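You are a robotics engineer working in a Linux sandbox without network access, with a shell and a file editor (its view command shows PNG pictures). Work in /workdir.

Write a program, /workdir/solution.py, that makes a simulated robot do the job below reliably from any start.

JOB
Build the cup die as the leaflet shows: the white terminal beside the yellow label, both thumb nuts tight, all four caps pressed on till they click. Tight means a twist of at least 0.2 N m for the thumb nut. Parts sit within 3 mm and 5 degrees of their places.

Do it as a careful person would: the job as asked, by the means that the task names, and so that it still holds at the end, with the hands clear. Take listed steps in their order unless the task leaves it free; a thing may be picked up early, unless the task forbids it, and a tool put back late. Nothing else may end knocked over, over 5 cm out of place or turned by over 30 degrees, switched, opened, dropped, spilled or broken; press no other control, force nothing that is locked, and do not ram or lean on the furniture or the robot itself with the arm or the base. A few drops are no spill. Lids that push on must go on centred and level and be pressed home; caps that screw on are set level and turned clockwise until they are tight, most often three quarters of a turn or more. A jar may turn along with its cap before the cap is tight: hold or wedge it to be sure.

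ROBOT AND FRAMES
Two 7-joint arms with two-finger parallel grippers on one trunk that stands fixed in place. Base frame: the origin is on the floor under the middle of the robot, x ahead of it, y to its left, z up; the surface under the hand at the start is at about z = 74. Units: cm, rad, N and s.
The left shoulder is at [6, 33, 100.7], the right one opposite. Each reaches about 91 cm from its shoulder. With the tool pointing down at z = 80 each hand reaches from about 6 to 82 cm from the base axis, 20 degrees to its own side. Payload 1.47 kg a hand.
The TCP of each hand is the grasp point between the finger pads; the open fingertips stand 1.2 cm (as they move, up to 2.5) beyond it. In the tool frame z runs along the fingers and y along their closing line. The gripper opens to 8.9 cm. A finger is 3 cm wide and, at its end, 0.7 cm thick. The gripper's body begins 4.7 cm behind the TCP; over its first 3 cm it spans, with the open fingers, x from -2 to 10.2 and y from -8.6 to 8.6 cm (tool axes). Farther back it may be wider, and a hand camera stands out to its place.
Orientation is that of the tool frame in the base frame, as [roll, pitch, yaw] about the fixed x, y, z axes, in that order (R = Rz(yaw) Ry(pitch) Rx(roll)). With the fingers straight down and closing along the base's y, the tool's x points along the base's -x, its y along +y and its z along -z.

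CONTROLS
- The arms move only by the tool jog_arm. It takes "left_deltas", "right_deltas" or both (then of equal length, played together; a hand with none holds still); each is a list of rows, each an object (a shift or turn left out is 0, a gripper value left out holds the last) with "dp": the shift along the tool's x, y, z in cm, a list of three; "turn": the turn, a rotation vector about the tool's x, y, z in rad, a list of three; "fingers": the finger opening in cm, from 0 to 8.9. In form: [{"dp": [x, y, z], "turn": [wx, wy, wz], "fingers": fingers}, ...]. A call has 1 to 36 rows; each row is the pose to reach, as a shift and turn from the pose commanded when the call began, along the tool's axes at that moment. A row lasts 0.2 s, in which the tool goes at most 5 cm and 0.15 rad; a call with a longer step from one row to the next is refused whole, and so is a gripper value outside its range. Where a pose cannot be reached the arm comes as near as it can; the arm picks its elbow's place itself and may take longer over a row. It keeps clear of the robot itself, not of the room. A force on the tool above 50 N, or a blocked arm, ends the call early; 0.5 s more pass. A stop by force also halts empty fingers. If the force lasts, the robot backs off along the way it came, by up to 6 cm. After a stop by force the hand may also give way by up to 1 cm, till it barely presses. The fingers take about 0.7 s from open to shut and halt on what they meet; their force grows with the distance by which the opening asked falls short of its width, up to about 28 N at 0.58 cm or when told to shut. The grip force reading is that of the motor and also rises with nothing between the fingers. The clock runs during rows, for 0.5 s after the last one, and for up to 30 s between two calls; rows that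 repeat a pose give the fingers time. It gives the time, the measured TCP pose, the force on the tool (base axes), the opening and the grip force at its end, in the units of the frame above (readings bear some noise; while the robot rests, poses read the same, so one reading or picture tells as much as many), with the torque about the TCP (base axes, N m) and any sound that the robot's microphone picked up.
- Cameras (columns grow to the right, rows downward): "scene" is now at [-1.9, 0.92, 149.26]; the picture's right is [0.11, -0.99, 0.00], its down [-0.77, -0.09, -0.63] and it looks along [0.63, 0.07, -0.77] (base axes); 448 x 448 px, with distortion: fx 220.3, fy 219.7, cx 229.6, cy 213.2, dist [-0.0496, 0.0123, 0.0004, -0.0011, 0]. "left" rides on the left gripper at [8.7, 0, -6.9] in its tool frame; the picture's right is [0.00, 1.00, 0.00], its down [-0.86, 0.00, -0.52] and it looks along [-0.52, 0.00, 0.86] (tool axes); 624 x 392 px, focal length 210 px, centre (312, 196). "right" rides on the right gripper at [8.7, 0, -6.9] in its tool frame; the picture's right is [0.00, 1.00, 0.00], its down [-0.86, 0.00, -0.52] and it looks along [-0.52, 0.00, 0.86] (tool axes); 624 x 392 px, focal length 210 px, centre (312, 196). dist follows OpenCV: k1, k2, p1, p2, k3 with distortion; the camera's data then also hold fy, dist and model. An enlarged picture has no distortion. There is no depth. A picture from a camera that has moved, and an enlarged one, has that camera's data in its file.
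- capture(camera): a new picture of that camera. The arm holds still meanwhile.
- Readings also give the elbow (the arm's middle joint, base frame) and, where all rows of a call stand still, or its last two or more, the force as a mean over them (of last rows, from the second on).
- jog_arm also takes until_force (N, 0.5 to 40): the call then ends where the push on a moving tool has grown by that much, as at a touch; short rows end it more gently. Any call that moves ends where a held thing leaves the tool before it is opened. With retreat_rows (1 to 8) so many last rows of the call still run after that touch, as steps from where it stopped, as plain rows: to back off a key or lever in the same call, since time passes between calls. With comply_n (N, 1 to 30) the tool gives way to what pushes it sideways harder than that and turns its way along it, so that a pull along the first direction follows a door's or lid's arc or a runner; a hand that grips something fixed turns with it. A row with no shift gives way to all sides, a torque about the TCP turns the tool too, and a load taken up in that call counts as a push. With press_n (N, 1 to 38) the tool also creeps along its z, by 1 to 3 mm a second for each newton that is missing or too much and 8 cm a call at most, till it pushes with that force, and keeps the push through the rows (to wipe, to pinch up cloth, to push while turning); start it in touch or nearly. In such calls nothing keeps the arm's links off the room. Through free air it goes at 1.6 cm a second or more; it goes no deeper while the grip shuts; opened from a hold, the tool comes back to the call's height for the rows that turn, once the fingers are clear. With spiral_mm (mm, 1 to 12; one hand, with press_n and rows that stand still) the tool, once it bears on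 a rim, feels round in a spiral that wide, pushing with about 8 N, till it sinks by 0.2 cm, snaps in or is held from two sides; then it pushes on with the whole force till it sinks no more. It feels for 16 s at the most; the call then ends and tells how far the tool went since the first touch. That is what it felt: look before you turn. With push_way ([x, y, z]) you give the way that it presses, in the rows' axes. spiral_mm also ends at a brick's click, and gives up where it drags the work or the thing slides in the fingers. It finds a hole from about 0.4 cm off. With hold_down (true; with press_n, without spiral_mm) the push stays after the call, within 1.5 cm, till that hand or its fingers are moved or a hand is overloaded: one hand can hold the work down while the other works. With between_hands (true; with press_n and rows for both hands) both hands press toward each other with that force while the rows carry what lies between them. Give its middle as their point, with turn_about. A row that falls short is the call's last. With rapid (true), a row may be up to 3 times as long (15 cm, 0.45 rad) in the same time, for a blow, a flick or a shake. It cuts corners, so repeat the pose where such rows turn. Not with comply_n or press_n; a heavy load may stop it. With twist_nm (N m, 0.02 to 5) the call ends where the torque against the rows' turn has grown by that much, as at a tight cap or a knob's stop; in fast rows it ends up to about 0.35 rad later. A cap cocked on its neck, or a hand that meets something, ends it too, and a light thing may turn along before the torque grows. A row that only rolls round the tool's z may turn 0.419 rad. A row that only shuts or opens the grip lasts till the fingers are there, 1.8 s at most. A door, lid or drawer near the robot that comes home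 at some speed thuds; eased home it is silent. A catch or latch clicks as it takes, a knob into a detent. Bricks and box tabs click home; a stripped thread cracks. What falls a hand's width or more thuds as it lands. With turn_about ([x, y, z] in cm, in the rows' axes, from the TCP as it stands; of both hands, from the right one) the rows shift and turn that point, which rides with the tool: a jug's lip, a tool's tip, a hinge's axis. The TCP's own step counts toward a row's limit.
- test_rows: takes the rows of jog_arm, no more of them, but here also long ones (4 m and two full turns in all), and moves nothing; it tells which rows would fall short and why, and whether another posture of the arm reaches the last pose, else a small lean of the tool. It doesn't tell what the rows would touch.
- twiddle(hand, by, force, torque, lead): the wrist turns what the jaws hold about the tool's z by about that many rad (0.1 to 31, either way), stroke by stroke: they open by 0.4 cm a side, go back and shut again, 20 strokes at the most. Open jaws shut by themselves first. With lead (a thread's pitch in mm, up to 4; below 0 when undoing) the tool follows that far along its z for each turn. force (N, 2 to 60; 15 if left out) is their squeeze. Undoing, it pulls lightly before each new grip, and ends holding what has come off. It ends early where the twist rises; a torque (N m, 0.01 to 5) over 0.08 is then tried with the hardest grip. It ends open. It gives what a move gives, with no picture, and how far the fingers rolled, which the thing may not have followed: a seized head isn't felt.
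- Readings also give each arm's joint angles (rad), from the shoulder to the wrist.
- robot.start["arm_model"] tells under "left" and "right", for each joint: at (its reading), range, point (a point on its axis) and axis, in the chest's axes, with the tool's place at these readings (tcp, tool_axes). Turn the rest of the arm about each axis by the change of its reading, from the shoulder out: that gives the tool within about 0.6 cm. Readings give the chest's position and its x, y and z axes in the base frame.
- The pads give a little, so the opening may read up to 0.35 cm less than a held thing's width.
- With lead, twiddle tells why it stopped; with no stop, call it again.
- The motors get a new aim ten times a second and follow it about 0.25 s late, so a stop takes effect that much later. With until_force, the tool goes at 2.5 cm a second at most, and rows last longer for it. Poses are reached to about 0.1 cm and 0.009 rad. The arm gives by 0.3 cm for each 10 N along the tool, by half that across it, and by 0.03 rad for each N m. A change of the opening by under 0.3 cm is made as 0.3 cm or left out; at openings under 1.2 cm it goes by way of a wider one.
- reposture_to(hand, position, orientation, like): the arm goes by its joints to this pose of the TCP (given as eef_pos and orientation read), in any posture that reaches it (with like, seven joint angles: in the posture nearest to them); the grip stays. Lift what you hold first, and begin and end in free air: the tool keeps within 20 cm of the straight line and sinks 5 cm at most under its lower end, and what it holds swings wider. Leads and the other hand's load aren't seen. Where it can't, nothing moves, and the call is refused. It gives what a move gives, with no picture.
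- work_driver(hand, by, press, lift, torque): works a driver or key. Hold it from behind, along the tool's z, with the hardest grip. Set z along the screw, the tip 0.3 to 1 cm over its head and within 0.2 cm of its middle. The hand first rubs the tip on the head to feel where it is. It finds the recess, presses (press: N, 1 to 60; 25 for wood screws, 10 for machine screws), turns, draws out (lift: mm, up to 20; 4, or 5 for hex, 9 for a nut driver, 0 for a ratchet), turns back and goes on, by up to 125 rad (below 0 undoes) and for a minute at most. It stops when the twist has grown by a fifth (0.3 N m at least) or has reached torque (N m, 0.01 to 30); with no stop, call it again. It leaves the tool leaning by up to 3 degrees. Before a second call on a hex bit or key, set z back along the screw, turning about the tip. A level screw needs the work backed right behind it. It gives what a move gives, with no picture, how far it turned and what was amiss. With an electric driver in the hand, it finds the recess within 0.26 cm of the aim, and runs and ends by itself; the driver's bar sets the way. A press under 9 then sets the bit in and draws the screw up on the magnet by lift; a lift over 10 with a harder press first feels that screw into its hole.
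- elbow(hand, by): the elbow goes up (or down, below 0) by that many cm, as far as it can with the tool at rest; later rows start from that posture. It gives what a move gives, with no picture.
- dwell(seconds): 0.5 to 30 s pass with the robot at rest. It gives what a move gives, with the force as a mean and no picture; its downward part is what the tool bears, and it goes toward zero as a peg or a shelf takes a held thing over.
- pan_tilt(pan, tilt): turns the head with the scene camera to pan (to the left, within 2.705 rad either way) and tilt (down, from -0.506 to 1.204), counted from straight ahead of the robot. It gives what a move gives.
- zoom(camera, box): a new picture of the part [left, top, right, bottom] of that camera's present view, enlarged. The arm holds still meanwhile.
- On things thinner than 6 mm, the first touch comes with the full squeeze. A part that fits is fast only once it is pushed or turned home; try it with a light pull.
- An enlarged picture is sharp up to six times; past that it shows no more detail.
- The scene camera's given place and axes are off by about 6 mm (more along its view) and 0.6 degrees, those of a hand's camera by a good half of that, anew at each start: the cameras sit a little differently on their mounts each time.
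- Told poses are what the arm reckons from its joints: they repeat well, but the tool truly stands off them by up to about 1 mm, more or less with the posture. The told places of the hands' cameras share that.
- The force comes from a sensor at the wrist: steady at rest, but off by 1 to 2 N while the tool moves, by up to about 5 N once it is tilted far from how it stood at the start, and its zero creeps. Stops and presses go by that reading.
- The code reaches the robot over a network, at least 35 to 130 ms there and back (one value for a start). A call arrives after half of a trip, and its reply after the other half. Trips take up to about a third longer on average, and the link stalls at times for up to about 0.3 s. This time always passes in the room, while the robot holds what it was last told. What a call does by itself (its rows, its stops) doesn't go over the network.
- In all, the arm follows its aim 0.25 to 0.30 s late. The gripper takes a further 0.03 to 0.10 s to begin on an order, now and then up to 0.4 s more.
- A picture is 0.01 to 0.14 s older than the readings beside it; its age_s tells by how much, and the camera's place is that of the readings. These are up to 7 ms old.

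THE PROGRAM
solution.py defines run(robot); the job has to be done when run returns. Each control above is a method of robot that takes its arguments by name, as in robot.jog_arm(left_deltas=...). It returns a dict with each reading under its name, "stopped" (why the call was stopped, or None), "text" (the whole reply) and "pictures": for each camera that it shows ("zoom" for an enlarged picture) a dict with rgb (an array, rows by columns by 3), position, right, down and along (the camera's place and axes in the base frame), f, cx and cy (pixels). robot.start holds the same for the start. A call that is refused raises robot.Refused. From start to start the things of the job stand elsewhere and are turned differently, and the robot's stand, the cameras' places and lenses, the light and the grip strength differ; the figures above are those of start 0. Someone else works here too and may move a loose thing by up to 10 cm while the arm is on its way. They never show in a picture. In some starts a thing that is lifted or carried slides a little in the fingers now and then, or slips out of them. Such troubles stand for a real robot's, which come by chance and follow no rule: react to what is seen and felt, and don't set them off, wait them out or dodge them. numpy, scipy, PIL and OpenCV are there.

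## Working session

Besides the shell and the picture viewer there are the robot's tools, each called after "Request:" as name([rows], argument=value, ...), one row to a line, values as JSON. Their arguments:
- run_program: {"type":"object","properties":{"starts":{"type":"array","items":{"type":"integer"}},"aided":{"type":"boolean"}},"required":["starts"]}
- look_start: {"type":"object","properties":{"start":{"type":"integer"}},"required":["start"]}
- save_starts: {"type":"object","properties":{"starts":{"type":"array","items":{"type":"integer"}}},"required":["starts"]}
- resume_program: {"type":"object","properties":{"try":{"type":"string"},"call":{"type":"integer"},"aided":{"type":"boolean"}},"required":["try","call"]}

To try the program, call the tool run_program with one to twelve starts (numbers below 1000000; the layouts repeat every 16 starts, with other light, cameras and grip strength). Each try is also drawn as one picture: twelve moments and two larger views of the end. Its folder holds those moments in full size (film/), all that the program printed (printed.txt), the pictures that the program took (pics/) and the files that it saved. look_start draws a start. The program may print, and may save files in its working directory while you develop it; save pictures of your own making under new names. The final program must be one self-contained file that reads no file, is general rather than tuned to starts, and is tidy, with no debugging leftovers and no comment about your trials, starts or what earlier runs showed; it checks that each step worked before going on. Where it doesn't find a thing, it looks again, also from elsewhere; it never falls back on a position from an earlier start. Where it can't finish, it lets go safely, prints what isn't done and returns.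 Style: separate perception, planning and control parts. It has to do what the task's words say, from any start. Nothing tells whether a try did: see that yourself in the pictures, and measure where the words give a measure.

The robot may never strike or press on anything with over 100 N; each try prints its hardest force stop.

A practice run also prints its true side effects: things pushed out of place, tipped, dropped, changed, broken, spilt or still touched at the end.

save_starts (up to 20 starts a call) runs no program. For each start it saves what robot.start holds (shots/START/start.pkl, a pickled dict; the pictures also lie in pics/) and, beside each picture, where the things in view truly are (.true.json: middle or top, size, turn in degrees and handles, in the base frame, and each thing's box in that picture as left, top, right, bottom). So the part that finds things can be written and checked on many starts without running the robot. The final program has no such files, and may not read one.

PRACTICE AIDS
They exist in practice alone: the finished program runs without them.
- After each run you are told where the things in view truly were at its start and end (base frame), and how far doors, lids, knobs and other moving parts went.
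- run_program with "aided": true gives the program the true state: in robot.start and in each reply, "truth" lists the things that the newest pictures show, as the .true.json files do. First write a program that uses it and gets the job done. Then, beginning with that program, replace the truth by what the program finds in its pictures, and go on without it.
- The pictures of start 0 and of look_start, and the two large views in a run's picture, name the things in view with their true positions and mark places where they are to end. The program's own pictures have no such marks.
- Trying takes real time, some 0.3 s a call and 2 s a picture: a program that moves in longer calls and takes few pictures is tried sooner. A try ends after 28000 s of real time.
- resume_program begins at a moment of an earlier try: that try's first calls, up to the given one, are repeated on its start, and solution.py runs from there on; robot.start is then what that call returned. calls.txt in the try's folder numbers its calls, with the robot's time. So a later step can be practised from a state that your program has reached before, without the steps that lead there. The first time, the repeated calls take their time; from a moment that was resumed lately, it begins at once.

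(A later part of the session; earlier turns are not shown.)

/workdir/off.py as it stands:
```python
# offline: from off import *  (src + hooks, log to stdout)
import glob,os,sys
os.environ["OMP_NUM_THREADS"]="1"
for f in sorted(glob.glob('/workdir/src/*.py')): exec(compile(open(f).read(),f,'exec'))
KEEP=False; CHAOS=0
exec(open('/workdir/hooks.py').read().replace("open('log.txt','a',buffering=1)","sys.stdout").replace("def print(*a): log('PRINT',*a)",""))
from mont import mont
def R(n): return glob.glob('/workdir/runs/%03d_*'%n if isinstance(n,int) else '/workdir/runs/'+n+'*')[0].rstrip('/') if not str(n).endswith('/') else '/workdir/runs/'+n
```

```bash
cd /workdir; cat src/g_plan.py src/h_hand.py
```

```text
def probes(width, held=None, hold=None, pitch=0.7):
    """Points on the hand, and on a thing held at the pose `hold`, in the tool's frame."""
    points = gripper(round(width, 1), True).shape.skin(pitch)
    return points if held is None else np.r_[points, apply(hold, held.kind.shape.skin(pitch))]


def headroom(relief, tools, points, margin):
    """For each tool pose, the least height of the points over whatever lies within `margin` of them."""
    chunks = [apply(chunk, points) for chunk in np.array_split(tools, len(tools) // 200 + 1)]
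    return np.concatenate([(chunk[..., 2] - relief.under(chunk, margin)).min(1) for chunk in chunks])


def hand_costs(arm, relief, tools, width, opening, rise):
    """What it costs to have the hand at each pose around a thing that wide, and `rise` above it."""
    shape, tools = tools.shape[:-2], tools.reshape(-1, 4, 4)
    shut = probes(width)
    points = np.r_[probes(opening), shut[shut[:, 2] > 0]]
    points = points[(points[:, 2] > -9) | (np.arange(len(points)) % 5 == 0)]
    costs, left = np.full(len(tools), np.inf), np.flatnonzero(tools[:, 2, 2] < -0.05)
    left = left[norm(origin(tools[left]) - 20 * tools[left, :3, 2] - arm.shoulder) < 80]
    left = left[headroom(relief, tools[left], points[points[:, 2] > 0], 0.25) > 0.06]
    left = left[headroom(relief, tools[left], points, 0.25) > 0.06]
    if len(left):
        crowding = sum(0.5 * (headroom(relief, tools[left], points, margin) < 0.06) for margin in (0.5, 1.0, 1.75))
        crowding += 3 * np.maximum(1 - headroom(relief, tools[left], points[points[:, 2] < -3], 0.75), 0)
        lean = angle_between(tools[left, :3, 2], -Z)
        costs[left] = crowding + 2 * lean + np.maximum(arm.strain(tools[left]), arm.strain(raised(tools[left], rise)))
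    return costs.reshape(shape)


@lru_cache(maxsize=None)
def grasps(kind):
    """Tool poses in a thing's frame at which the fingers can hold it, and what each costs."""
    depth, tip = min(0.9, kind.width / 2 - 0.35), fingertip(kind.width)
    levels = np.array(kind.levels)
    if kind.round:
        level, tilt, offset = grid(range(len(levels)), np.array([-30, -15, -8, 0, 8, 15, 30]) * DEG, (0, -0.8, 0.8)).T
        tools = tool_pose(np.outer(levels[level.astype(int)] + depth, Z) + np.outer(offset, X), 0.0, tilt)
        return tools @ pose((depth - tip) * Z), 0.2 * level + np.where(offset * tilt, np.inf, 2 * np.abs(offset))
    length = kind.shape.high[0]
    level, offset, end, tilt, roll = grid(range(len(levels)), np.linspace(-0.6, 0.6, 7) * length,
                                          around(1 if kind.reversible else 2), np.arange(-30, 46, 15) * DEG,
                                          np.arange(-10, 11, 5) * DEG).T
    tools = pose(np.outer(offset, X), np.outer(roll, X)) @ tool_pose((0, 0, 0), end, tilt)
    corners = apply(tools, grid((-1.5, 1.5), (-kind.width / 2, kind.width / 2), [tip])).reshape(-1, 2, 2, 3)
    lowest = np.take_along_axis(corners, corners[..., 2].argmin(1)[:, None, :, None], 1)[:, 0]
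    tools = raised(tools, levels[level.astype(int)] - lowest[..., 2].max(1))
    tools = pose(np.outer(offset - (lowest[..., 0].mean(1) + corners[..., 0].mean((1, 2))) / 2, X)) @ tools
    costs = 0.2 * level + 0.45 * np.abs(offset) + 12 * np.abs(roll) + 1.5 * np.abs(tilt)
    if kind is HEATER:
        costs[offset > 2] = np.inf      # the terminal is in the way
    return tools, costs


@lru_cache(maxsize=None)
def turning_grasps(kind):
    """Grasps from any side of a round thing, each costed with the best way to set it down from there."""
    length, tip = kind.shape.high[2], fingertip(kind.width)
    along, depth, tilt = grid(np.linspace(-0.5, length + 0.5, 10), (0.2, 0.45, 0.7, 1.1), around(36)).T
    tools = tool_pose(np.outer(along, Z), 0.0, tilt) @ pose(np.outer(depth - tip, Z))
    heights = np.arange(0.05, length, 0.1)
    across, _, down = np.moveaxis(apply(inverse(tools), np.outer(heights, Z)), -1, 0)
    inside = np.minimum(1.6 - np.abs(across), tip - down)       # how far the thing's axis lies within the pads
    excess = 2 * kind.shape.radii(heights) - kind.width
    bearing = 0.1 * np.sum((inside > 0.25) & (np.abs(excess) < 0.1), 1)
    usable = (bearing > 0.45) & ~np.any((inside > -0.6) & (excess > 0.1), 1) & (down.min(1) > -3.5)
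    costs = 1 / bearing[usable] + 0.1 * np.abs(along[usable] - length / 2)
    return tools[usable], costs + releases(kind, inverse(tools[usable]))[1].min(0)


def releases(kind, holds):
    """Attitudes in which a held round thing can be let go on level ground, for all tilts of the hand, and their
    costs. Let go near enough to upright, it rights itself; on its side it needs one more grasp."""
    shape, tilts = kind.shape, np.arange(-85, 86, 5) * DEG
    tools = tool_pose((0, 0, 0), 0.0, tilts)
    frames = tools[:, None] @ holds
    lowest = np.array([apply(each, shape.points[::3])[..., 2].min(-1) for each in frames])
    room = apply(tools, probes(kind.width + 0.8))[..., 2].min(1)[:, None] - lowest
    angle = np.arccos(np.clip(np.abs(frames[..., 2, 2]) if kind.two_faced else frames[..., 2, 2], -1, 1))
    tipping, askew = np.arctan2(shape.drums[0][2], shape.centre[2]), np.abs(angle - np.pi / 2)
    costs = np.select([angle < 0.55 * tipping, askew < 0.5], [2 * angle / tipping, 10 + 2 * askew], 20 - angle)
    drop = np.maximum(0.25 - room, 0)
    costs += np.abs(tilts)[:, None] + 2 * np.maximum(0.8 - room, 0) + np.where(drop < 0.7, 4 * drop, np.inf)
    frames[..., :3, 3] -= place(frames, shape.centre) * (1, 1, 0) + (lowest - drop)[..., None] * Z
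    return frames, costs


def centred(hold, kind):
    """A thing's pose in the tool's frame once the fingers have squared it up and taken it to the middle."""
    if kind.round:
        turn = swing(hold[:3, 2], unit(hold[:3, 2] * (1, 0, 1)))
    else:
        turn = swing(hold[:3, 1], np.sign(hold[1, 1]) * Y)
    hold = moved(hold, fingertip(kind.width) * Z, np.r_[0, 0, 0, turn])
    return pose(-hold[1, 3] * Y) @ hold


@dataclass
class Pick:
    cost: float
    hand: object
    tool: np.ndarray
    opening: float
    direct: bool        # whether the thing can go straight to its place from this grasp


DETOUR = 4     # what it costs to set a thing down and take it again


def plan_pick(hands, world, thing, seat, rise):
    """The best way to take a thing: so that it can go to its seat, or else to a better place for a new grasp."""
    kind, relief, plans = thing.kind, world.relief(thing), []
    tumbled = kind.round and thing.pose[2, 2] < 0.7
    tools, costs = turning_grasps(kind) if tumbled else grasps(kind)
    picks = thing.pose @ symmetries(kind)[:, None] @ tools
    likely = (np.abs(picks[..., 2, 1]) < (0.3 if kind.round else 0.65)) & (picks[..., 2, 2] < -0.6) & np.isfinite(costs)
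    central = (np.abs(origin(tools)[:, 0]) < 3.5) & (costs < 3) & (tools[:, 2, 2] < -kind.upright) & (not tumbled)
    repeats = sum(np.abs(picks - miss).sum((-2, -1)) < 2 for miss in world.misses)
    for hand in hands:
        put_costs = np.full(len(tools), np.inf)
        put_costs[central] = hand_costs(hand.arm, relief, seat @ symmetries(kind)[:, None] @ tools[central],
                                        kind.width, kind.width + 0.8, rise).min(0)
        for spare, risk in ((1.4, 0), (0.7, 1.5)):
            total = np.full(likely.shape, np.inf)
            total[likely] = hand_costs(hand.arm, relief, picks[likely], kind.width, kind.width + spare, 5)
            total += risk + 2 * repeats + costs + np.minimum(put_costs, DETOUR)
            total += 0.3 if hand.parked else 0.03 * norm(turn_of(picks @ inverse(hand.tool)))
            best = np.unravel_index(total.argmin(), total.shape)
            plans.append(Pick(total[best], hand, picks[best], kind.width + spare, put_costs[best[1]] < DETOUR))
    best = min(plans, key=lambda plan: plan.cost)
    return best if np.isfinite(best.cost) else None


def plan_drag(world, thing):
    """The point on top of a thing by which to draw it, and the shift that brings it most into the open."""
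    relief, skin = world.relief(thing), apply(thing.pose, thing.kind.shape.skin(0.5))
    near = skin[norm((skin - thing.centre)[:, :2]) < 0.5 + 0.5 * thing.kind.width]
    shifts = rotate(spin(Z, around(16)), 4 * X)
    swept = skin + np.linspace(0.2, 1, 5)[:, None, None, None] * shifts[:, None]
    bumps = np.mean(relief.under(swept, 0) > swept[..., 2] + 0.2, (0, 2))
    crowding = np.mean(relief.under(swept[-1], 2) > skin[:, 2].min() + 0.3, 1)
    remoteness = norm(thing.centre + shifts - world.base.centre * (1, 0, 1))
    return np.r_[thing.centre[:2], near[:, 2].max()], shifts[np.argmin(10 * bumps + crowding + 0.02 * remoteness)]


def plan_put(hand, world, goals, rise, extra=0.0):
    """Of the poses that the held thing may be brought to, the one that suits the hand best, and its cost."""
    kind, tools = hand.held.kind, goals @ inverse(hand.hold)
    relief = world.relief(hand.held)
    costs = np.minimum(*(hand_costs(hand.arm, relief, raised(tools, drop), kind.width, kind.width + 0.8, rise)
                         + 3 * drop for drop in (0.0, 0.4)))
    costs += extra + 0.05 * norm(turn_of(tools @ inverse(hand.tool)))
    return (goals[costs.argmin()], costs.min()) if np.isfinite(costs).any() else (None, np.inf)


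def plan_rest(hands, hand, world, seat):
    """A free place near the robot to set the held thing down, the right way up if that can be done."""
    kind, relief = hand.held.kind, world.relief(hand.held)
    spots = grid(np.arange(34, 70, 2.0), np.arange(-40, 41, 2.0), [0.0])
    spots[:, 2] = relief.under(spots)
    spots = spots[(spots[:, 2] < world.table + 1.5) & (norm((spots - hand.arm.shoulder)[:, :2]) < 64)]
    inserter = min((each.arm.shoulder for each in hands), key=lambda shoulder: norm(shoulder - origin(seat)))
    reach = (spots - inserter) * (1, 1, 0)
    costs = 0.03 * norm(spots - hand.held.centre) + 0.2 * np.maximum(np.abs(norm(reach) - 50) - 10, 0)
    costs += sum(relief.under(spots, kind.width / 2 + margin) > spots[:, 2] + 0.3 for margin in (2, 3, 5))
    costs += 0.2 * (relief.under(np.linspace(hand.held.centre, spots, 30), 2.0).max(0) - spots[:, 2])
    stances, stance_costs = releases(kind, hand.hold[None]) if kind.round else (pose()[None, None], np.zeros((1, 1)))
    options = []
    for index in np.argsort(stance_costs[:, 0]):
        least = stance_costs[index, 0]
        if not np.isfinite(least) or any(cost < least + 2 for _, cost in options):
            break
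        goals = pose(spots)[:, None] @ spin(Z, around(24)) @ stances[index, 0]
        sole = apply(goals, kind.shape.skin(1.5)[::3])
        ground = spots[:, 2, None, None]
        level = np.all((relief.under(sole, 1.0) < ground + 0.3) & (relief.under(sole, 0) > ground - 0.3), -1)
        lengthwise = np.abs(np.sum(goals[..., :3, 2] * unit(reach)[:, None], -1)) * (least > 10)
        extra = (least + costs[:, None] + 2 * lengthwise)[level]
        some = np.argsort(extra, kind="stable")[:1000]
        options.append(plan_put(hand, world, goals[level][some], 3, extra[some]))
    return min(options, key=lambda option: option[1], default=[None])[0]


def plan_hover(hand, step, goal):
    """Where the tool waits over a part's way in; a plate waits to one side, as it would hide the die."""
    sides = np.outer((0, 0) if step.kind.round else (8.5, -8.5), goal[:3, 1])
    tools = pose(sides + (step.depth + 2.2) * Z) @ goal @ inverse(hand.hold)
    return tools[np.argmin(hand.arm.strain(tools) + 0.1 * norm(origin(tools) - origin(hand.tool)))]


def plan_reach(hands, relief, point, width):
    """A hand, and a pose at which it points straight down with its fingertips, that far apart, at a point."""
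    tools = tool_pose(point + fingertip(width) * Z, around(24))
    costs = [hand_costs(hand.arm, relief, raised(tools, 0.3), width, width + 1.4 * (width > 0), 3) + 2 * hand.parked
             + 0.1 * norm(turn_of(tools @ inverse(hand.tool))) for hand in hands]
    which, best = np.unravel_index(np.argmin(costs), np.shape(costs))
    return (hands[which], tools[best]) if np.isfinite(costs[which][best]) else (None, None)


def plan_view(hand, world, point, distance, heading=np.pi, tilt=20 * DEG):
    """A tool pose from which the camera sees a point past the fingers, near the wished heading and tilt."""
    turns, tilts = grid(wrap(around(24)), np.arange(-15, 51, 5) * DEG).T
    tools = tool_pose((0, 0, 0), heading + turns, tilts)
    tools[:, :3, 3] = point - place(tools @ CAMERA_MOUNT, distance * unit(Z - 0.16 * Y))
    costs = np.abs(turns) + 2 * np.abs(tilts - tilt) + hand.arm.strain(tools)
    costs[headroom(world.relief(), tools, probes(hand.width, pitch=1.5), 2.0) < 2] = np.inf
    return tools[costs.argmin()] if np.isfinite(costs.min()) else None


def glide(start, goal, shares, turn=None):
    """Poses between two tool poses; the heading changes by `turn`, else the short way."""
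    (lean, heading), (last_lean, last_heading) = lean_and_heading(start), lean_and_heading(goal)
    turn = wrap(last_heading - heading) if turn is None else turn
    places = origin(start) + np.outer(shares, origin(goal) - origin(start))
    return pose(places, lean + np.outer(shares, last_lean - lean)) @ tool_pose((0, 0, 0), heading + shares * turn)


def paced(path, stride, turn=0.13):
    """Rows along a finely drawn path that start and end gently, at most `stride` and `turn` apart."""
    steps = inverse(path[:-1]) @ path[1:]
    clock = np.r_[0, np.cumsum(np.maximum(norm(origin(steps)) / stride, norm(turn_of(steps)) / turn) + 1e-9)]
    if clock[-1] < 1e-3:
        return path[-1:]
    speeds = np.ones(int(clock[-1]) + 2)
    speeds[[0, -1]] = 0.5
    marks = np.interp(np.cumsum(speeds) / speeds.sum() * clock[-1], clock, np.arange(len(path)))
    before = np.minimum(marks.astype(int), len(steps) - 1)
    shares = (marks - before)[:, None]
    return path[before] @ pose(shares * origin(steps[before]), shares * turn_of(steps[before]))


def straight(start, goal, stride):
    return paced(glide(start, goal, np.linspace(0, 1, 12)), stride)


def jiggle(frame, size, kind):
    """Poses that rub a part to and fro through `frame`, in ever new directions, under a light push."""
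    clock = np.arange(1, 21)
    fade = np.minimum(1, (clock[-1] - clock) / 2)
    way = np.c_[np.cos(clock / 6), np.sin(clock / 6), 0 * clock]
    shifts = (size * fade * np.sin(clock))[:, None] * way - 0.15 * Z
    twists = 0.5 * size / kind.shape.high[0] * fade * np.sin(clock / 1.45) * (not kind.round)
    return frame @ pose(shifts, np.outer(twists, Z))


def strides(paths, points):
    """How far the fastest of the tool's points goes over the table from each pose of the paths to the next."""
    return norm(np.diff(apply(paths, points)[..., :2], axis=1)).max(-1)


def lifted(paths, relief, points, clearance):
    """The paths at the least heights at which the tool's points clear everything, rising and sinking on a slope."""
    room = headroom(relief, paths.reshape(-1, 4, 4), points, 1.25).reshape(paths.shape[:2])
    heights = origin(paths)[..., 2] + clearance - room
    heights[:, [0, -1]] = np.maximum(heights[:, [0, -1]], origin(paths)[:, [0, -1], 2])
    gone = np.cumsum(np.pad(strides(paths, points[::len(points) // 20]), ((0, 0), (1, 0))), 1)
    sloped = heights[:, None] - 1.2 * np.maximum(np.abs(gone[:, None] - gone[..., None]) - 1.5, 0)
    return raised(paths, sloped.max(-1) - origin(paths)[..., 2])


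def hazard(paths, world, relief, load):
    """The length of each path, which counts for more where a load would fall far or on to other things."""
    points, ground = apply(paths, load), world.table + TRAY.shape.high[2]
    fall = np.maximum(points[..., 2].min(-1) - ground, 0)
    clutter = np.minimum(3 * np.mean(relief.under(points, 2.0) > ground + 0.3, -1), 1)
    lengths = np.hypot(strides(paths, load), np.diff(origin(paths)[..., 2]))
    return np.sum(lengths * (1 + 0.3 * fall + clutter * (2 + fall))[:, 1:], 1) + 2 * fall[:, 0] + 2 * fall[:, -1]


def plan_rise(hand, height):
    """Rows that swing the whole arm up about its shoulder, which a wrist at its limits doesn't hinder."""
    axis = unit(np.cross(origin(hand.tool) - hand.arm.shoulder, Z))
    path = moved(hand.tool, hand.arm.shoulder, np.outer(np.arange(0, 1.5, 0.03), np.r_[0, 0, 0, axis]))
    return paced(path[:np.argmax(origin(path)[:, 2] > height) + 2], 3)


def plan_route(hand, world, goal, clearance, stride):
    """Rows that go straight up, along a curve as low as `clearance` allows, and straight down. A load goes
    round other things rather than over them."""
    relief, start, shares = world.relief(hand.held), hand.tool, np.linspace(0, 1, 46)
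    wanted = hand.arm.sense * (hand.joints[6] - hand.arm.solve(goal)[0][0, 6])
    turn = wanted + wrap(lean_and_heading(goal)[1] - lean_and_heading(start)[1] - wanted)
    paths = np.array([glide(start, goal, np.clip((shares - max(late, 0)) / (1 - abs(late)), 0, 1), turn)
                      for late in (0, -0.6, 0.6)])
    paths[..., :3, 3] = origin(glide(start, goal, shares))
    inward = unit((hand.arm.shoulder - (origin(start) + origin(goal)) / 2) * (1, 1, 0))
    bends = np.multiply.outer([(0, 0), (8, 8), (19, 19)], inward)
    if hand.held:
        pulls = np.concatenate([[0 * X]] + [rotate(spin(Z, around(8)), size * X) for size in (10, 24)])
        bends = np.r_[bends, pulls[grid(range(len(pulls)), range(len(pulls)))]]
    bows = 3 * (shares * (1 - shares))[:, None] * (np.c_[1 - shares, shares] @ bends)
    paths = (pose(bows)[:, None] @ paths).reshape(-1, len(shares), 4, 4)
    if hand.held:
        load = apply(hand.hold, hand.held.kind.shape.paint)
        stretch = norm(place(paths, -22 * Z) - hand.arm.shoulder)
        overreach = np.maximum(stretch.max(1) - np.maximum(stretch[:, [0, -1]].max(1), 70), 0)
        paths = paths[np.argsort(hazard(lifted(paths, relief, load, clearance), world, relief, load) + 50 * overreach)[:24]]
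    paths = lifted(paths, relief, probes(hand.width, hand.held, hand.hold), clearance)
    costs = hazard(paths, world, relief, load) if hand.held else np.arange(len(paths))
    misses = np.sum(~hand.arm.solve(paths[:, ::3])[1].reshape(len(paths), -1), 1)
    path = paths[np.argmin(costs + 1000 * misses)]
    return np.concatenate([straight(start, path[0], 0.6 * stride), paced(path, stride), straight(path[-1], goal, 0.6 * stride)])
# ======================================================================================
# Control
# ======================================================================================


class Mishap(Exception):
    """Something went wrong that a new attempt may mend."""


class Hand:
    """One arm with its gripper and camera."""

    GIVE = 0.05     # cm by which the arm yields to an upward push of 1 N
    SLANT = 0.35    # and the share of that by which it yields outward

    def __init__(self, robot, side):
        start = robot.start
        self.robot, self.side, self.reply = robot, side, start
        self.arm = Arm(start["arm_model"][side], pose_from_axes(start["chest position"], start["chest axes"]))
        self.lens = Lens()
        self.first_view = View(start["pictures"][side], self.lens, self.width)
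        self.bias = np.zeros(3)         # from the told TCP to that which goes with the camera's told place
        self.tool = self.reckoned()     # the pose that was last commanded
        self.held = self.hold = None    # the thing in the fingers, and its pose in the tool's frame
        self.seen = None                # that pose as a picture tells it, distance and all
        self.clicked = False            # whether a click was heard since this was last reset
        self.parked = False

    def call(self, control, **arguments):
        try:
            return getattr(self.robot, control)(**arguments)
        except self.robot.Refused as refusal:
            raise Mishap(f"the robot refused a call ({refusal})") from refusal

    def read(self, name):
        return self.reply[f"{self.side}_{name}"]

    @property
    def width(self):
        return float(np.clip(self.read("gripper_width"), 0, 8.9))

    @property
    def joints(self):
        return self.read("joint angles")

    @property
    def wrench(self):
        return np.r_[self.read("force"), self.read("moment")]

    @property
    def loaded(self):
        """Whether the fingers still stand as far apart as the held thing is wide."""
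        return self.held is not None and abs(self.width - self.held.kind.width + 0.1) < 0.35

    @property
    def twisted(self):
        """Whether the wrist has flipped over from the posture that the plans count on."""
        return np.any(np.abs(wrap(self.joints - self.arm.solve(self.tool)[0][0]))[4:6] > (1.9, 1.0))

    def reckoned(self):
        return pose(self.read("eef_pos") + self.bias, Rotation.from_euler("xyz", self.read("orientation")).as_rotvec())

    def resync(self):
        """Takes the pose at which the tool has stopped as the commanded one."""
        now = self.reckoned()
        self.tool = now if norm(turn_of(now @ inverse(self.tool))) > 0.015 else pose(origin(now), turn_of(self.tool))

    def follow(self, path, fingers=None, **options):
        """Moves through the poses, one a row, and sets the fingers in the last rows; gives whether it got to the end."""
        chunks = np.array_split(path, (len(path) + 35) // 36)
        for chunk in chunks:
            steps = inverse(self.tool) @ chunk
            rows = [{"dp": shift.tolist(), "turn": turn.tolist()} for shift, turn in zip(origin(steps), turn_of(steps))]
            if fingers is not None and chunk is chunks[-1]:
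                rows[-7:] = [dict(row, fingers=float(fingers)) for row in rows[-7:]]
            self.reply = self.call("jog_arm", **{f"{self.side}_deltas": rows}, **options)
            self.clicked |= any(sound in str(self.reply.get("heard")) for sound in ("snap", "click"))
            self.tool = chunk[-1]
            if self.reply["stopped"]:
                self.resync()
                return False
        return True

    def move(self, path, fingers=None):
        """Moves through free air and comes to rest."""
        goal, self.parked = path[-1], False
        for _ in range(2):
            if not self.follow(np.r_[path, [goal]], fingers):
                break
            miss = inverse(goal) @ self.reckoned()
            if norm(origin(miss)) < 0.3 and norm(turn_of(miss)) < 0.03:
                return
            self.resync()
            path = straight(self.tool, goal, 1.5)
        raise Mishap(f"the {self.side} hand didn't get to its goal ({self.reply['stopped'] or 'it fell short'})")

    def shift(self, goal, stride=1.5):
        self.move(straight(self.tool, goal, stride))

    def feel(self, goal, force, stride=0.3):
        """Moves slowly toward a pose till the push has grown by `force`; gives how far short it stopped."""
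        self.follow(straight(self.tool, goal, stride), until_force=force)
        self.resync()
        return float(norm(origin(goal) - origin(self.tool)))

    def grip(self, opening):
        self.follow(self.tool[None], opening)

    def push(self, force, travel):
        """Pushes straight down, keeping side forces off, till the push or the way is that great or something
        clicks; then takes the push off."""
        idle, start = self.wrench[:3], origin(self.reckoned())[2]
        slant = self.SLANT * unit((self.arm.shoulder - origin(self.tool)) * (1, 1, 0))
        for _ in range(16):
            load, left = self.wrench[:3] - idle, origin(self.reckoned())[2] - start + travel
            if self.clicked or load[2] > force or left < 0.05:
                break
            down = np.clip(min((force + 1 - load[2]) * self.GIVE, left), 0.15, 0.45)
            shift = down * (slant * (load[2] > 2) - Z) + 0.03 * load * (1, 1, 0)
            if not self.follow(straight(self.tool, pose(shift) @ self.tool, 0.2)):
                break
        self.follow(straight(self.tool, pose(origin(self.reckoned()), turn_of(self.tool)), 0.5))

    def spiral(self, force, millimetres):
        """Feels round for a hole under the held thing, then pushes it in."""
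        self.follow(np.repeat(self.tool[None], 10, 0), press_n=force, spiral_mm=millimetres,
                    push_way=(-self.tool[2, :3]).tolist())
        self.resync()

    def reposture(self, goal):
        """Goes by the joints to a pose in free air, with the elbow straight up."""
        angles = Rotation.from_matrix(goal[:3, :3]).as_euler("xyz")
        self.reply = self.call("reposture_to", hand=self.side, position=origin(goal).tolist(),
                               orientation=angles.tolist(), like=self.arm.solve(goal)[0][0].tolist())
        self.tool = goal
        self.resync()

    def twiddle(self, angle, **options):
        """Turns what is between the fingers; gives whether it withstood the torque asked for."""
        self.reply = self.call("twiddle", hand=self.side, by=angle, **options)
        self.resync()
        return "torque asked" in str(self.reply["stopped"])

    def picture(self, point, span):
        """An enlarged picture, `span` cm wide around a point."""
        plain = self.first_view
        seen = place(inverse(self.tool @ CAMERA_MOUNT @ self.lens.error), point)
        scale = plain.focal / max(seen[2], 1)
        half = plain.size / 2 * np.clip(span * scale / plain.size[0], 1 / 6, 1)
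        middle = np.clip(plain.middle + scale * seen[:2], half, plain.size - half)
        reply = self.call("zoom", camera=self.side, box=np.r_[middle - half, middle + half].tolist())
        view = View(reply["pictures"]["zoom"], self.lens, self.width)
        self.tool, self.bias = view.tool, origin(view.tool) - self.read("eef_pos")
        if self.held:
            self.held.pose = self.tool @ self.hold
        return view

    def picture_held(self):
        shape = self.held.kind.shape
        return self.picture(place(self.tool @ self.hold, shape.centre), 5 + 5 * shape.radius)

    def reset_lens(self, table):
        """Forgets the camera's calibration, and takes its colour cast from the grey table in front of the robot."""
        view, self.lens.error = self.first_view, pose()
        pixels = view.project(grid(np.arange(26, 46), np.arange(-40, 41), [table]))[0]
        grey = np.median(view.rgb[view.lookup(pixels[view.holds(pixels)])], 0)
        self.lens.grey = grey / grey[1]
```

```bash
cd /workdir; cat src/i_job.py
```

```text
class Arms:
    """Both arms. One of them works at a time, while the other waits at its own side."""

    OPEN = 8.9

    def __init__(self, robot):
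        self.world = World()
        self.hands = [Hand(robot, side) for side in ("left", "right")]

    def nearest_hand(self, point):
        """The hand that is over a point, else the one that gets there more easily."""
        def cost(hand):
            if not hand.parked and norm((origin(hand.tool) - point)[:2]) < 10:
                return 0
            return norm((hand.arm.shoulder - point)[:2]) + 10 * hand.parked

        return min(self.hands, key=cost)

    def park(self, hand):
        """Takes a hand up and out to its own side."""
        if hand.parked:
            return
        side, height = np.sign(hand.arm.shoulder[1]), self.world.table + 30
        if origin(hand.tool)[2] < height - 6 and hand.twisted:
            hand.feel(raised(hand.tool, 10), 15, 0.5)
            hand.follow(plan_rise(hand, height - 4))
        elif origin(hand.tool)[2] < height - 6:
            heading = lean_and_heading(hand.tool)[1]
            reach = origin(hand.tool) - hand.arm.shoulder
            spot = hand.arm.shoulder + reach * min(1, 55 / norm(reach[:2]))
            hand.move(plan_route(hand, self.world, tool_pose((*spot[:2], height - 4), heading), 9, 4.5))
        hand.reposture(tool_pose((30, 52 * side, height), -140 * DEG * side))
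        hand.parked = True

    def travel(self, hand, goal, fingers=None, low=False):
        """Takes a hand to a pose, with the other one out of its way. A load is carried low and slowly."""
        for other in sorted(self.hands, key=lambda other: other is hand):
            if other is not hand or hand.twisted:
                self.park(other)
        clearance, stride = (1.7, 2.2) if hand.held or (low and not hand.parked) else (9, 4.5)
        hand.move(plan_route(hand, self.world, goal, clearance, stride), fingers)

    def look(self, hand, point, distance, span, heading=np.pi, tilt=20 * DEG):
        tool = plan_view(hand, self.world, point, distance, heading, tilt)
        if tool is None:
            raise Mishap("there is no place to look from")
        self.travel(hand, tool, None if hand.held else self.OPEN)
        return hand.picture(point, span)


class Scout(Arms):
    """Takes the cameras where they are needed, and keeps what is known of the table up to date."""

    TILES = [(39, 14, 15), (58, 14, 20), (76, 14, 38), (76, 40, 38), (58, 40, 20), (39, 40, 15)]    # x, |y|, tilt
    ROUND = [(-125, -5, 31), (-65, 30, 28), (0, 10, 32), (65, 35, 25), (125, -5, 31)]       # turn, tilt, distance

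    def __init__(self, robot):
        super().__init__(robot)
        self.sweeps = 0

    def tour(self, looks):
        """The pictures of as many of the looks as the hands can get to."""
        views = []
        for look in looks:
            try:
                views.append(self.look(*look))
            except Mishap as mishap:
                print(f"looking: {mishap}")
        if len(views) < len(looks) / 2:
            raise Mishap("the cameras can't be brought to see enough")
        return views

    def sweep(self):
        """Pictures of the whole table, each time from another side."""
        heading, self.sweeps = np.pi + 0.7 * np.sin(2 * self.sweeps), self.sweeps + 1
        return self.tour([(hand, np.array([x, y * np.sign(hand.arm.shoulder[1]), self.world.table + 1]), 38, 42,
                           heading, tilt * DEG) for hand in self.hands for x, y, tilt in self.TILES])

    def look_round(self, hand, point, span):
        """Pictures of a place from all sides."""
        toward, side = np.arctan2(*(hand.arm.shoulder - point)[1::-1]), np.sign(hand.arm.shoulder[1])
        return self.tour([(hand, point, distance + 0.3 * (span - 38), span, toward + side * turn * DEG, tilt * DEG)
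                          for turn, tilt, distance in self.ROUND])

    def calibrate_camera(self, hand):
        base = self.world.base
        views = self.look_round(hand, base.centre, 38)
        calibrate(hand.lens, base, views, 0.9)
        if calibrate(hand.lens, base, views, 0.15) < 0.6:
            raise Mishap("the pictures of the die base don't agree")

    def survey(self):
        """Finds the die base, calibrates both cameras on it, and finds the parts."""
        self.world = world = World()
        for hand in self.hands:
            hand.reset_lens(world.table)
        views = self.sweep()
        for view in sorted(views, key=lambda view: norm(origin(view.frame)[:2] - (65, 0))):
            world.base = world.base or world.search(BASE, [view])
        if world.base is None:
            raise Mishap("the die base wasn't found")
        world.base.pose = pose(origin(world.base.pose), turn_of(world.base.pose)[2] * Z)
        for hand in reversed(self.hands):
            self.calibrate_camera(hand)
        if not world.search_furniture(views):
            raise Mishap("the tray or the leaflet wasn't found")
        for kind in world.missing():
            world.search(kind, views, tumbled=kind is SPRING)
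        if world.missing():
            self.take_stock(world.base.centre)

    def scrutinise(self, thing):
        """Looks closely at a part from all sides, to tell how it lies; gives whether it is there at all."""
        kind, middle = thing.kind, thing.centre
        views = self.look_round(self.nearest_hand(middle), middle, 8 + 3.5 * kind.shape.radius)
        self.world.things.remove(thing)
        found = self.world.search(kind, views, middle, tumbled=True, hints=[thing.pose])
        if found:
            found.vetted = True
        return found is not None

    def restock(self, views, middle=None, step=None):
        """Looks for the parts that aren't accounted for, lying in any way; gives whether all of them are now."""
        world = self.world
        world.review(views)
        world.phantoms.clear()
        for kind in world.missing():
            hints = [world.seat(step)] if step and step.kind is kind else []
            for _ in range(3):
                thing = world.search(kind, views, middle, tumbled=True, hints=hints, least=0.3)
                if thing is None or self.scrutinise(thing):
                    break
                world.phantoms.append(thing)
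        world.phantoms.clear()
        return not world.missing()

    def take_stock(self, point, step=None):
        """Brings what is known up to date: around a point, and all over the table if a part is still missing."""
        point = np.r_[np.clip(point[:2], *(self.world.area + [[12], [-6]])), self.world.table + 2]
        if not self.restock(self.look_round(self.nearest_hand(point), point, 58), point, step):
            self.restock(self.sweep())

    def sight_held(self, hand, view, guess):
        seen = self.world.sight_held(hand.held, view, guess) if hand.loaded else None
        if seen is None:
            raise Mishap(f"the {hand.held.kind.name} isn't in the fingers as it was")
        return seen

    def check_hold(self, hand, view):
        """Follows how the held thing has slid in the fingers since the last picture; gives by how much."""
        seen = self.sight_held(hand, view, hand.seen)
        before, after = (apply(frame, hand.held.kind.shape.points) for frame in (hand.seen, seen))
        slide = norm(np.cross(after - before, unit(before - origin(CAMERA_MOUNT)))).max()
        if slide > 0.08:
            hand.hold, hand.seen = seen @ inverse(hand.seen) @ hand.hold, seen
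            hand.held.pose = hand.tool @ hand.hold
        return slide

    def sight_part(self, step):
        """Looks for a step's part on the die, from where the hand is or else from the side; gives its pose or None."""
        world, shape = self.world, step.kind.shape
        middle, span = place(world.seat(step), shape.centre), 8 + 5 * shape.radius
        hand = self.nearest_hand(middle)
        for turn in (0, 1, -1):
            if not turn and norm((origin(hand.tool) - middle)[:2]) < 3 + shape.radius:
                top = origin(world.seat(step))[2] + max(step.depth, shape.high[2])
                rise = top + 2 - place(hand.tool, fingertip(hand.width) * Z)[2]
                hand.shift(raised(hand.tool, max(rise, 0)))
                view = hand.picture(middle, span)
            else:
                view = self.look(hand, middle, 20 + shape.radius, span, np.pi + turn, 10 * DEG)
            world.sight_die([view], without=step.part)
            frame = world.sight_part(step, view)
            if frame is not None:
                return frame
        return None

    def inspect(self, step, slack):
        """Checks that a step's part is on the die, within `slack` of home; else takes note of where it is."""
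        world, part = self.world, step.part
        frame = self.sight_part(step)
        gap = np.inf if frame is None else origin(frame)[2] - origin(world.seat(step))[2]
        if gap < slack:
            part.pose = raised(world.seat(step), gap * (gap > HOME))
            return frame
        step.part, part.loose = None, True
        if frame is None:
            world.things.remove(part)
        else:
            part.pose = frame
        raise Mishap("it isn't home")


class Job(Scout):
    """The whole job: a survey, then the leaflet's steps one by one, each of them checked."""

    ATTEMPTS = 12

    def __init__(self, robot):
        super().__init__(robot)
        self.steps = leaflet()
        self.focus = None       # where a part was last handled

    # ---- taking parts ----

    def approach(self, pick, thing):
        """Brings the open fingers just over a thing, looking at it on the way. Gives the pose at which they will
        grasp it, or None if it doesn't lie quite as it was thought to."""
        hand, kind, believed, grasp = pick.hand, thing.kind, thing.pose, inverse(thing.pose) @ pick.tool
        way = unit(Z - pick.tool[2, 1] * pick.tool[:3, 1])      # upward between the fingers
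        top = np.max((apply(thing.pose, kind.shape.points) - place(pick.tool, fingertip(kind.width) * Z)) @ way)
        for height, opening in ((top + 4, self.OPEN), (top + 0.5, pick.opening)):
            above = pose(height * way) @ thing.pose @ grasp
            if opening == self.OPEN:
                self.travel(hand, above, opening)
            else:
                hand.move(straight(hand.tool, above, 1.5), opening)
            view = hand.picture(thing.centre, 4 + 3.5 * kind.shape.radius)
            if self.world.refine(thing, [view]) < (0.5 if thing.vetted else 0.8):
                thing.pose = believed
                if not self.scrutinise(thing):
                    raise Mishap(f"the {kind.name} isn't where it was")
                return None
            if norm(thing.centre - place(believed, kind.shape.centre)) > 0.7:
                return None
        hand.shift(pose((top + 0.4) * way) @ thing.pose @ grasp)
        return thing.pose @ grasp

    def take(self, step):
        """Takes hold of a part for this step; gives the plan, or None if a new plan is needed."""
        kind, world, seat = step.kind, self.world, self.world.seat(step)
        if not world.loose(kind):
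            raise Mishap(f"no {kind.name} was found")
        thing = min(world.loose(kind), key=lambda thing: norm(thing.centre - origin(seat)))
        self.focus, pick = thing.centre, plan_pick(self.hands, world, thing, seat, step.depth + 2.5)
        if pick is None or len(world.misses) > 3:
            world.misses.clear()
            self.drag(thing)
            raise Mishap(f"the {kind.name} lay where it couldn't be grasped")
        world.misses.append(pick.tool)
        hand, tool = pick.hand, self.approach(pick, thing)
        if tool is None:
            world.misses.pop()
            return None
        if hand.feel(tool, 5, 0.5) > 0.4:
            raise Mishap(f"the fingers met something on their way down to the {kind.name}")
        hand.grip(0)
        hand.held, hand.hold = thing, centred(inverse(hand.tool) @ thing.pose, kind)
        if not hand.loaded:
            hand.held = None
            hand.grip(min(max(hand.width, kind.width) + 1.4, self.OPEN))
            raise Mishap(f"the fingers didn't close on the {kind.name}")
        view = hand.picture_held()
        hand.hold = inverse(hand.tool) @ fit(thing, [view], UNMOVED, world.screens(thing), hand.tool[:3, :3])
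        hand.seen = self.sight_held(hand, view, hand.hold)
        world.misses.clear()
        return pick

    def reach(self, thing, point, width, height):
        """Brings a hand that high over a point of a thing; gives the hand and its pose with the fingertips there."""
        hand, tool = plan_reach(self.hands, self.world.relief(thing), point, width)
        if hand is None:
            raise Mishap(f"the {thing.kind.name} is out of reach")
        room = headroom(self.world.relief(), hand.tool[None], probes(0), 0.5)[0]
        if room < 1:
            hand.shift(raised(hand.tool, 1 - room))
        hand.grip(width and width + 1.2)
        self.travel(hand, raised(tool, height), low=not thing.loose)
        return hand, tool

    def drag(self, thing):
        """Draws a part into the open, with the shut fingertips on top of it."""
        top, shift = plan_drag(self.world, thing)
        hand, tool = self.reach(thing, top + 0.05 * thing.kind.width * shift - 0.5 * Z, 0, 2.5)
        hand.feel(tool, 3)
        hand.follow(straight(hand.tool, pose(shift) @ hand.tool, 0.3), press_n=5)
        hand.resync()

    def let_go(self, hand):
        thing = hand.held
        thing.pose, thing.vetted, hand.held = hand.tool @ hand.hold, False, None
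        self.focus = thing.centre
        hand.grip(thing.kind.width + 0.8)

    def set_down(self, hand, step):
        """Sets the held part down on a free place, from which it can be taken anew."""
        thing, goal = hand.held, plan_rest(self.hands, hand, self.world, self.world.seat(step))
        if goal is None:
            raise Mishap("there is no place to set the part down")
        self.travel(hand, raised(goal @ inverse(hand.hold), 2))
        room = headroom(self.world.relief(thing), hand.tool[None], probes(hand.width), 0.25)[0]
        hand.feel(raised(hand.tool, -min(room - 0.15, 3.5)), 4)
        if not hand.loaded:
            raise Mishap(f"the {thing.kind.name} has slipped")
        self.let_go(hand)
        thing.pose = self.world.settled(thing)
        thing.face_up()

    def fetch(self, step):
        """Gets a part into a hand, held so that it can go straight to its place."""
        for _ in range(5):
            pick = self.take(step)
            if pick and pick.direct:
                return pick.hand
            if pick:
                self.set_down(pick.hand, step)
        raise Mishap(f"no good hold on the {step.kind.name}")

    # ---- putting parts in ----

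    def line_up(self, hand, step):
        """Brings the held part just over its way in; gives the pose at which it will be home."""
        kind, world = step.kind, self.world
        for _ in range(3):
            goal, _ = plan_put(hand, world, world.seat(step) @ symmetries(kind), step.depth + 2.5)
            if goal is None:
                break
            turn = inverse(world.seat(step)) @ goal
            self.travel(hand, plan_hover(hand, step, goal))
            middle = place(hand.tool @ hand.hold, kind.shape.centre)
            view = hand.picture((middle + origin(goal) + step.depth * Z) / 2, 9 + 5 * kind.shape.radius)
            if self.check_hold(hand, view) > 0.6:
                continue
            if not world.sight_die([view]):
                raise Mishap("the die isn't where it was")
            goal = world.sight_seat(step, view) @ turn
            for _ in range(3):
                hand.shift(goal @ pose((step.depth + 0.4) * Z) @ inverse(hand.hold))
                if self.check_hold(hand, hand.picture_held()) < 0.15:
                    return goal
        raise Mishap(f"the {kind.name} can't be lined up")

    def lower(self, hand, step, goal):
        """Lowers the part by feel, jiggling it past whatever it catches on; gives how far short it ends."""
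        kind, idle, gap, stalls = step.kind, hand.wrench, np.inf, 0
        for _ in range(10):
            hand.feel(goal @ pose((step.rest - 0.35) * Z) @ inverse(hand.hold), 3, 0.2 if kind.round else 0.12)
            if not hand.loaded:
                raise Mishap(f"the {kind.name} has slipped")
            before, gap = gap, place(inverse(goal) @ hand.tool, origin(hand.hold))[2]
            print("gap %.2f" % gap, hand.wrench - idle)
            stalls = stalls + 1 if gap > before - 0.1 else 0
            engaged = kind.round and gap < step.depth - 0.35
            if gap < step.rest + 0.18 or stalls > 2:
                break
            if engaged and step.fit == "tight":
                hand.push(12, gap)
                break
            goal = moved(goal, origin(hand.tool), np.clip((hand.wrench - idle) * (0.05, 0.05, 0, 0, 0, 0.03), -0.1, 0.1))
            if stalls and engaged:
                hand.push(4 + 6 * stalls, gap - step.rest)
            elif stalls < 2:
                hand.follow(jiggle(goal @ pose(gap * Z), 0.12 * (stalls + 1), kind) @ inverse(hand.hold))
            else:
                hand.spiral(10, 4)
        return gap

    def insert(self, hand, step):
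        goal = self.line_up(hand, step)
        hand.clicked = False
        if self.lower(hand, step, goal) > step.slack:
            raise Mishap(f"the {step.kind.name} doesn't go in")
        step.part, step.clicked = hand.held, hand.clicked
        self.let_go(hand)

    def tighten(self, step, frame):
        """Screws a nut down till it has withstood the full twist twice running."""
        kind = step.kind
        hand, tool = self.reach(step.part, place(frame, kind.levels[0] * Z), kind.width, 1.8)
        if hand.feel(tool, 5) > 0.4:
            raise Mishap("the fingers met something on their way down to the nut")
        firm = []
        for _ in range(7):
            firm.append(hand.twiddle(6.3, torque=0.3) if any(firm) else hand.twiddle(15.7, lead=10 * PITCH, torque=0.3))
            if firm[-2:] == [True, True]:
                return
        nut, nut.loose, step.part = step.part, True, None
        self.scrutinise(nut)
        raise Mishap("it doesn't get tight")

    def press(self, step, frame):
        """Presses a part home with the shut fingertips: a cap till it clicks, a plug till it is down."""
        top = np.r_[origin(frame)[:2], origin(self.world.seat(step))[2] + step.kind.shape.high[2]]
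        hand, tool = self.reach(step.part, top, 0, step.depth + 0.5)
        hand.clicked = False
        for force in (28, 46):
            hand.push(force, hand.feel(raised(tool, -0.5), 3, 0.2))
            gap = origin(hand.reckoned())[2] - origin(tool)[2]
            print("pressed", gap, hand.clicked)
            if hand.clicked or (step.fit == "tight" and gap < 0.15):
                step.clicked = hand.clicked
                return
        if step.fit == "snapped":
            raise Mishap("it didn't click")

    # ---- the job as a whole ----

    def unload(self, step):
        """After a mishap the hand comes up, and what it still holds is set down."""
        for hand in self.hands:
            if not hand.parked:
                hand.resync()
                hand.feel(raised(hand.tool, 1), 15, 0.5)
            if hand.loaded:
                self.set_down(hand, step)
            elif hand.held:
                part, hand.held = hand.held, None
                part.pose = hand.tool @ hand.hold
                self.focus = part.centre
                if norm(origin(inverse(self.world.seat(step)) @ part.pose)[:2]) < 1:
                    step.part, part.loose = part, False
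                else:
                    self.world.things.remove(part)

    def recover(self, step):
        self.unload(step)
        self.take_stock(self.focus, step)

    def do(self, step):
        self.focus = origin(self.world.seat(step))
        step.part = step.part or self.world.seated(step)
        if step.part is None:
            self.insert(self.fetch(step), step)
        step.part.loose = False
        frame = self.inspect(step, step.slack)
        if step.fit != "sliding" and not step.clicked:
            (self.tighten if step.fit == "screwed" else self.press)(step, frame)
            self.inspect(step, HOME)
        step.done = True

    def persist(self, name, action, remedy=None):
        """Tries an action again and again; gives whether it worked in the end."""
        for attempt in range(self.ATTEMPTS):
            try:
                if attempt and remedy:
                    remedy()
                action()
                return True
            except Mishap as mishap:
                print(f"{name}: {mishap}")
        return False

    def clear(self):
        """Puts down whatever is still held, and takes both hands away."""
        for hand in self.hands:
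            if hand.loaded:
                hand.feel(raised(hand.tool, self.world.table - origin(hand.tool)[2]), 4, 0.5)
                self.let_go(hand)
            hand.held = None
            self.park(hand)

    def build(self):
        if self.persist("survey", self.survey):
            for step in self.steps:
                if not self.persist(step.name, lambda: self.do(step), lambda: self.recover(step)):
                    self.persist("letting go", lambda: self.unload(step))
                    break
        self.persist("clearing", self.clear)
        missing = [step.name for step in self.steps if not step.done]
        print("Not done: " + ", ".join(missing) if missing else "The cup die is built.")


def run(robot):
    Job(robot).build()
```

```bash
cd /workdir; ls runs; ls shots; cat t3.py t11.py lg.sh seg.sh mont.py; df -h . | tail -1
```

```text
002_start1
003_start0
004_start0
005_start0
006_start5
007_start0
008_start16
008_start19
009_start32
009_start35
009_start38
009_start42
009_start45
009_start47
010_start0
011_start0
012_start0
013_start0
014_start0
015_start0
016_start0
017_start0
018_start0
019_start0
020_start1
020_start13
020_start3
020_start6
021_start1
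022_start1
023_start18
023_start20
023_start23
023_start24
023_start26
023_start27
024_start18
024_start21
024_start23
024_start24
024_start25
024_start26
024_start27
024_start28
0
1
10
11
12
13
14
15
2
3
4
5
6
7
8
9
import off; from off import *
def load(run,ns):
    ds=[restore(R(run)+'/o/%03d.pkl'%n) for n in ns]; return mend(ds[-1]['job']),[d['view'] for d in ds]
def test(run,ns,kind,mid,seat=None,drop=4):
    job,views=load(run,ns); W=job.world; mid=np.r_[mid,76]
    W.things=[t for t in W.things if not(t.kind is kind and t.loose and norm((t.centre-mid)[:2])<drop)]
    hints=[W.seat(job.steps[seat])] if seat is not None else []
    t=W.search(kind,views,mid,tumbled=True,hints=hints)
    if t: print(run,t.centre,t.pose[:3,2],edge_share(kind.shape,t.pose[None],views,.07,W.screens(t)),looks_right(kind,t.pose[None],views))
    return [draw(v,[t] if t else [],W.screens()) for v in (views*4)[:4]]
if __name__=='__main__':
    ims=test('023_start24',[387,389,391,393,395],PUNCH,(58,0),8)+test('023_start27',[343,345],PLUG,(40,-13))+test('023_start27',[333,335,337,339,341],PLUG,(41,-12))
    ims+=test('020_start1/',[435,437,439],PUNCH_PLATE,(55,-5),15,30)+test('020_start6',[77,79,81],HEATER,(55,15),1,30)
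    cv2.imwrite('v/m.jpg',cv2.resize(np.vstack([np.hstack(ims[i:i+4]) for i in range(0,len(ims),4)]),None,fx=.6,fy=.6,interpolation=cv2.INTER_AREA))
from t3 import *
ns=[int(f[-7:-4]) for f in sorted(glob.glob(R('024_start23')+'/o/*.pkl')) if 283<=int(f[-7:-4])<=293]; print(ns)
job,views=load('024_start23',ns); W=job.world; mid=np.array([42.5,-25.96,74.71])
W.things=[t for t in W.things if not(t.kind is NUT and norm(t.centre-mid)<3)]
up=Thing(NUT,pose(mid-.8*Z),True); dn=Thing(NUT,up.flipped,True); ims=[]
for t in (up,dn):
    s=W.refine(t,views); print(s,looks_right(NUT,t.pose[None],views),[round(edge_share(NUT.shape,t.pose[None],[v],.07)[0],2) for v in views],[round(edge_share(NUT.shape,t.pose[None],[v],.035)[0],2) for v in views])
    ims+=[draw(v,[t],scale=1.5)[130:460,300:630] for v in views]
mont(ims,'v/m.jpg',5,1)
#!/bin/bash
# lg.sh RUN [from-line] : brief log (no plain moves)
f=$(ls -d /workdir/runs/$1*|head -1)/log.txt
grep -v '^ *File\|^    \|^Traceback\|tool off' $f | grep -vE '^[0-9]+ [LR] ([0-9]+r|repostu)( f[1-9][0-9.]*)? p\[[^|]*w[0-9.]+$' | cut -c1-${3:-300} | tail -n +${2:-1}
#!/bin/bash
# seg.sh RUN from to : log lines between call numbers
awk -v a=$2 -v b=$3 '/^[0-9]+ [LR]/{n=$1} n>=a && n<=b' $(ls -d /workdir/runs/$1*|head -1)/log.txt | grep -v "tool off" | cut -c1-${4:-190}
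import sys, cv2, numpy as np
def mont(files,out,cols=2,scale=1.0):
    ims=[cv2.imread(f) if isinstance(f,str) else f for f in files]
    ims=[cv2.resize(i,None,fx=scale,fy=scale,interpolation=cv2.INTER_CUBIC if scale>1 else cv2.INTER_AREA) for i in ims]
    h=max(i.shape[0] for i in ims); w=max(i.shape[1] for i in ims)
    rows=(len(ims)+cols-1)//cols
    M=np.zeros((rows*h,cols*w,3),np.uint8)
    for k,i in enumerate(ims):
        M[k//cols*h:k//cols*h+i.shape[0],k%cols*w:k%cols*w+i.shape[1]]=i
    cv2.imwrite(out,M)
if __name__=="__main__":
    mont(sys.argv[4:],sys.argv[1],int(sys.argv[2]),float(sys.argv[3]))
/dev/vda        252G  9.8G   72G  13% /
```

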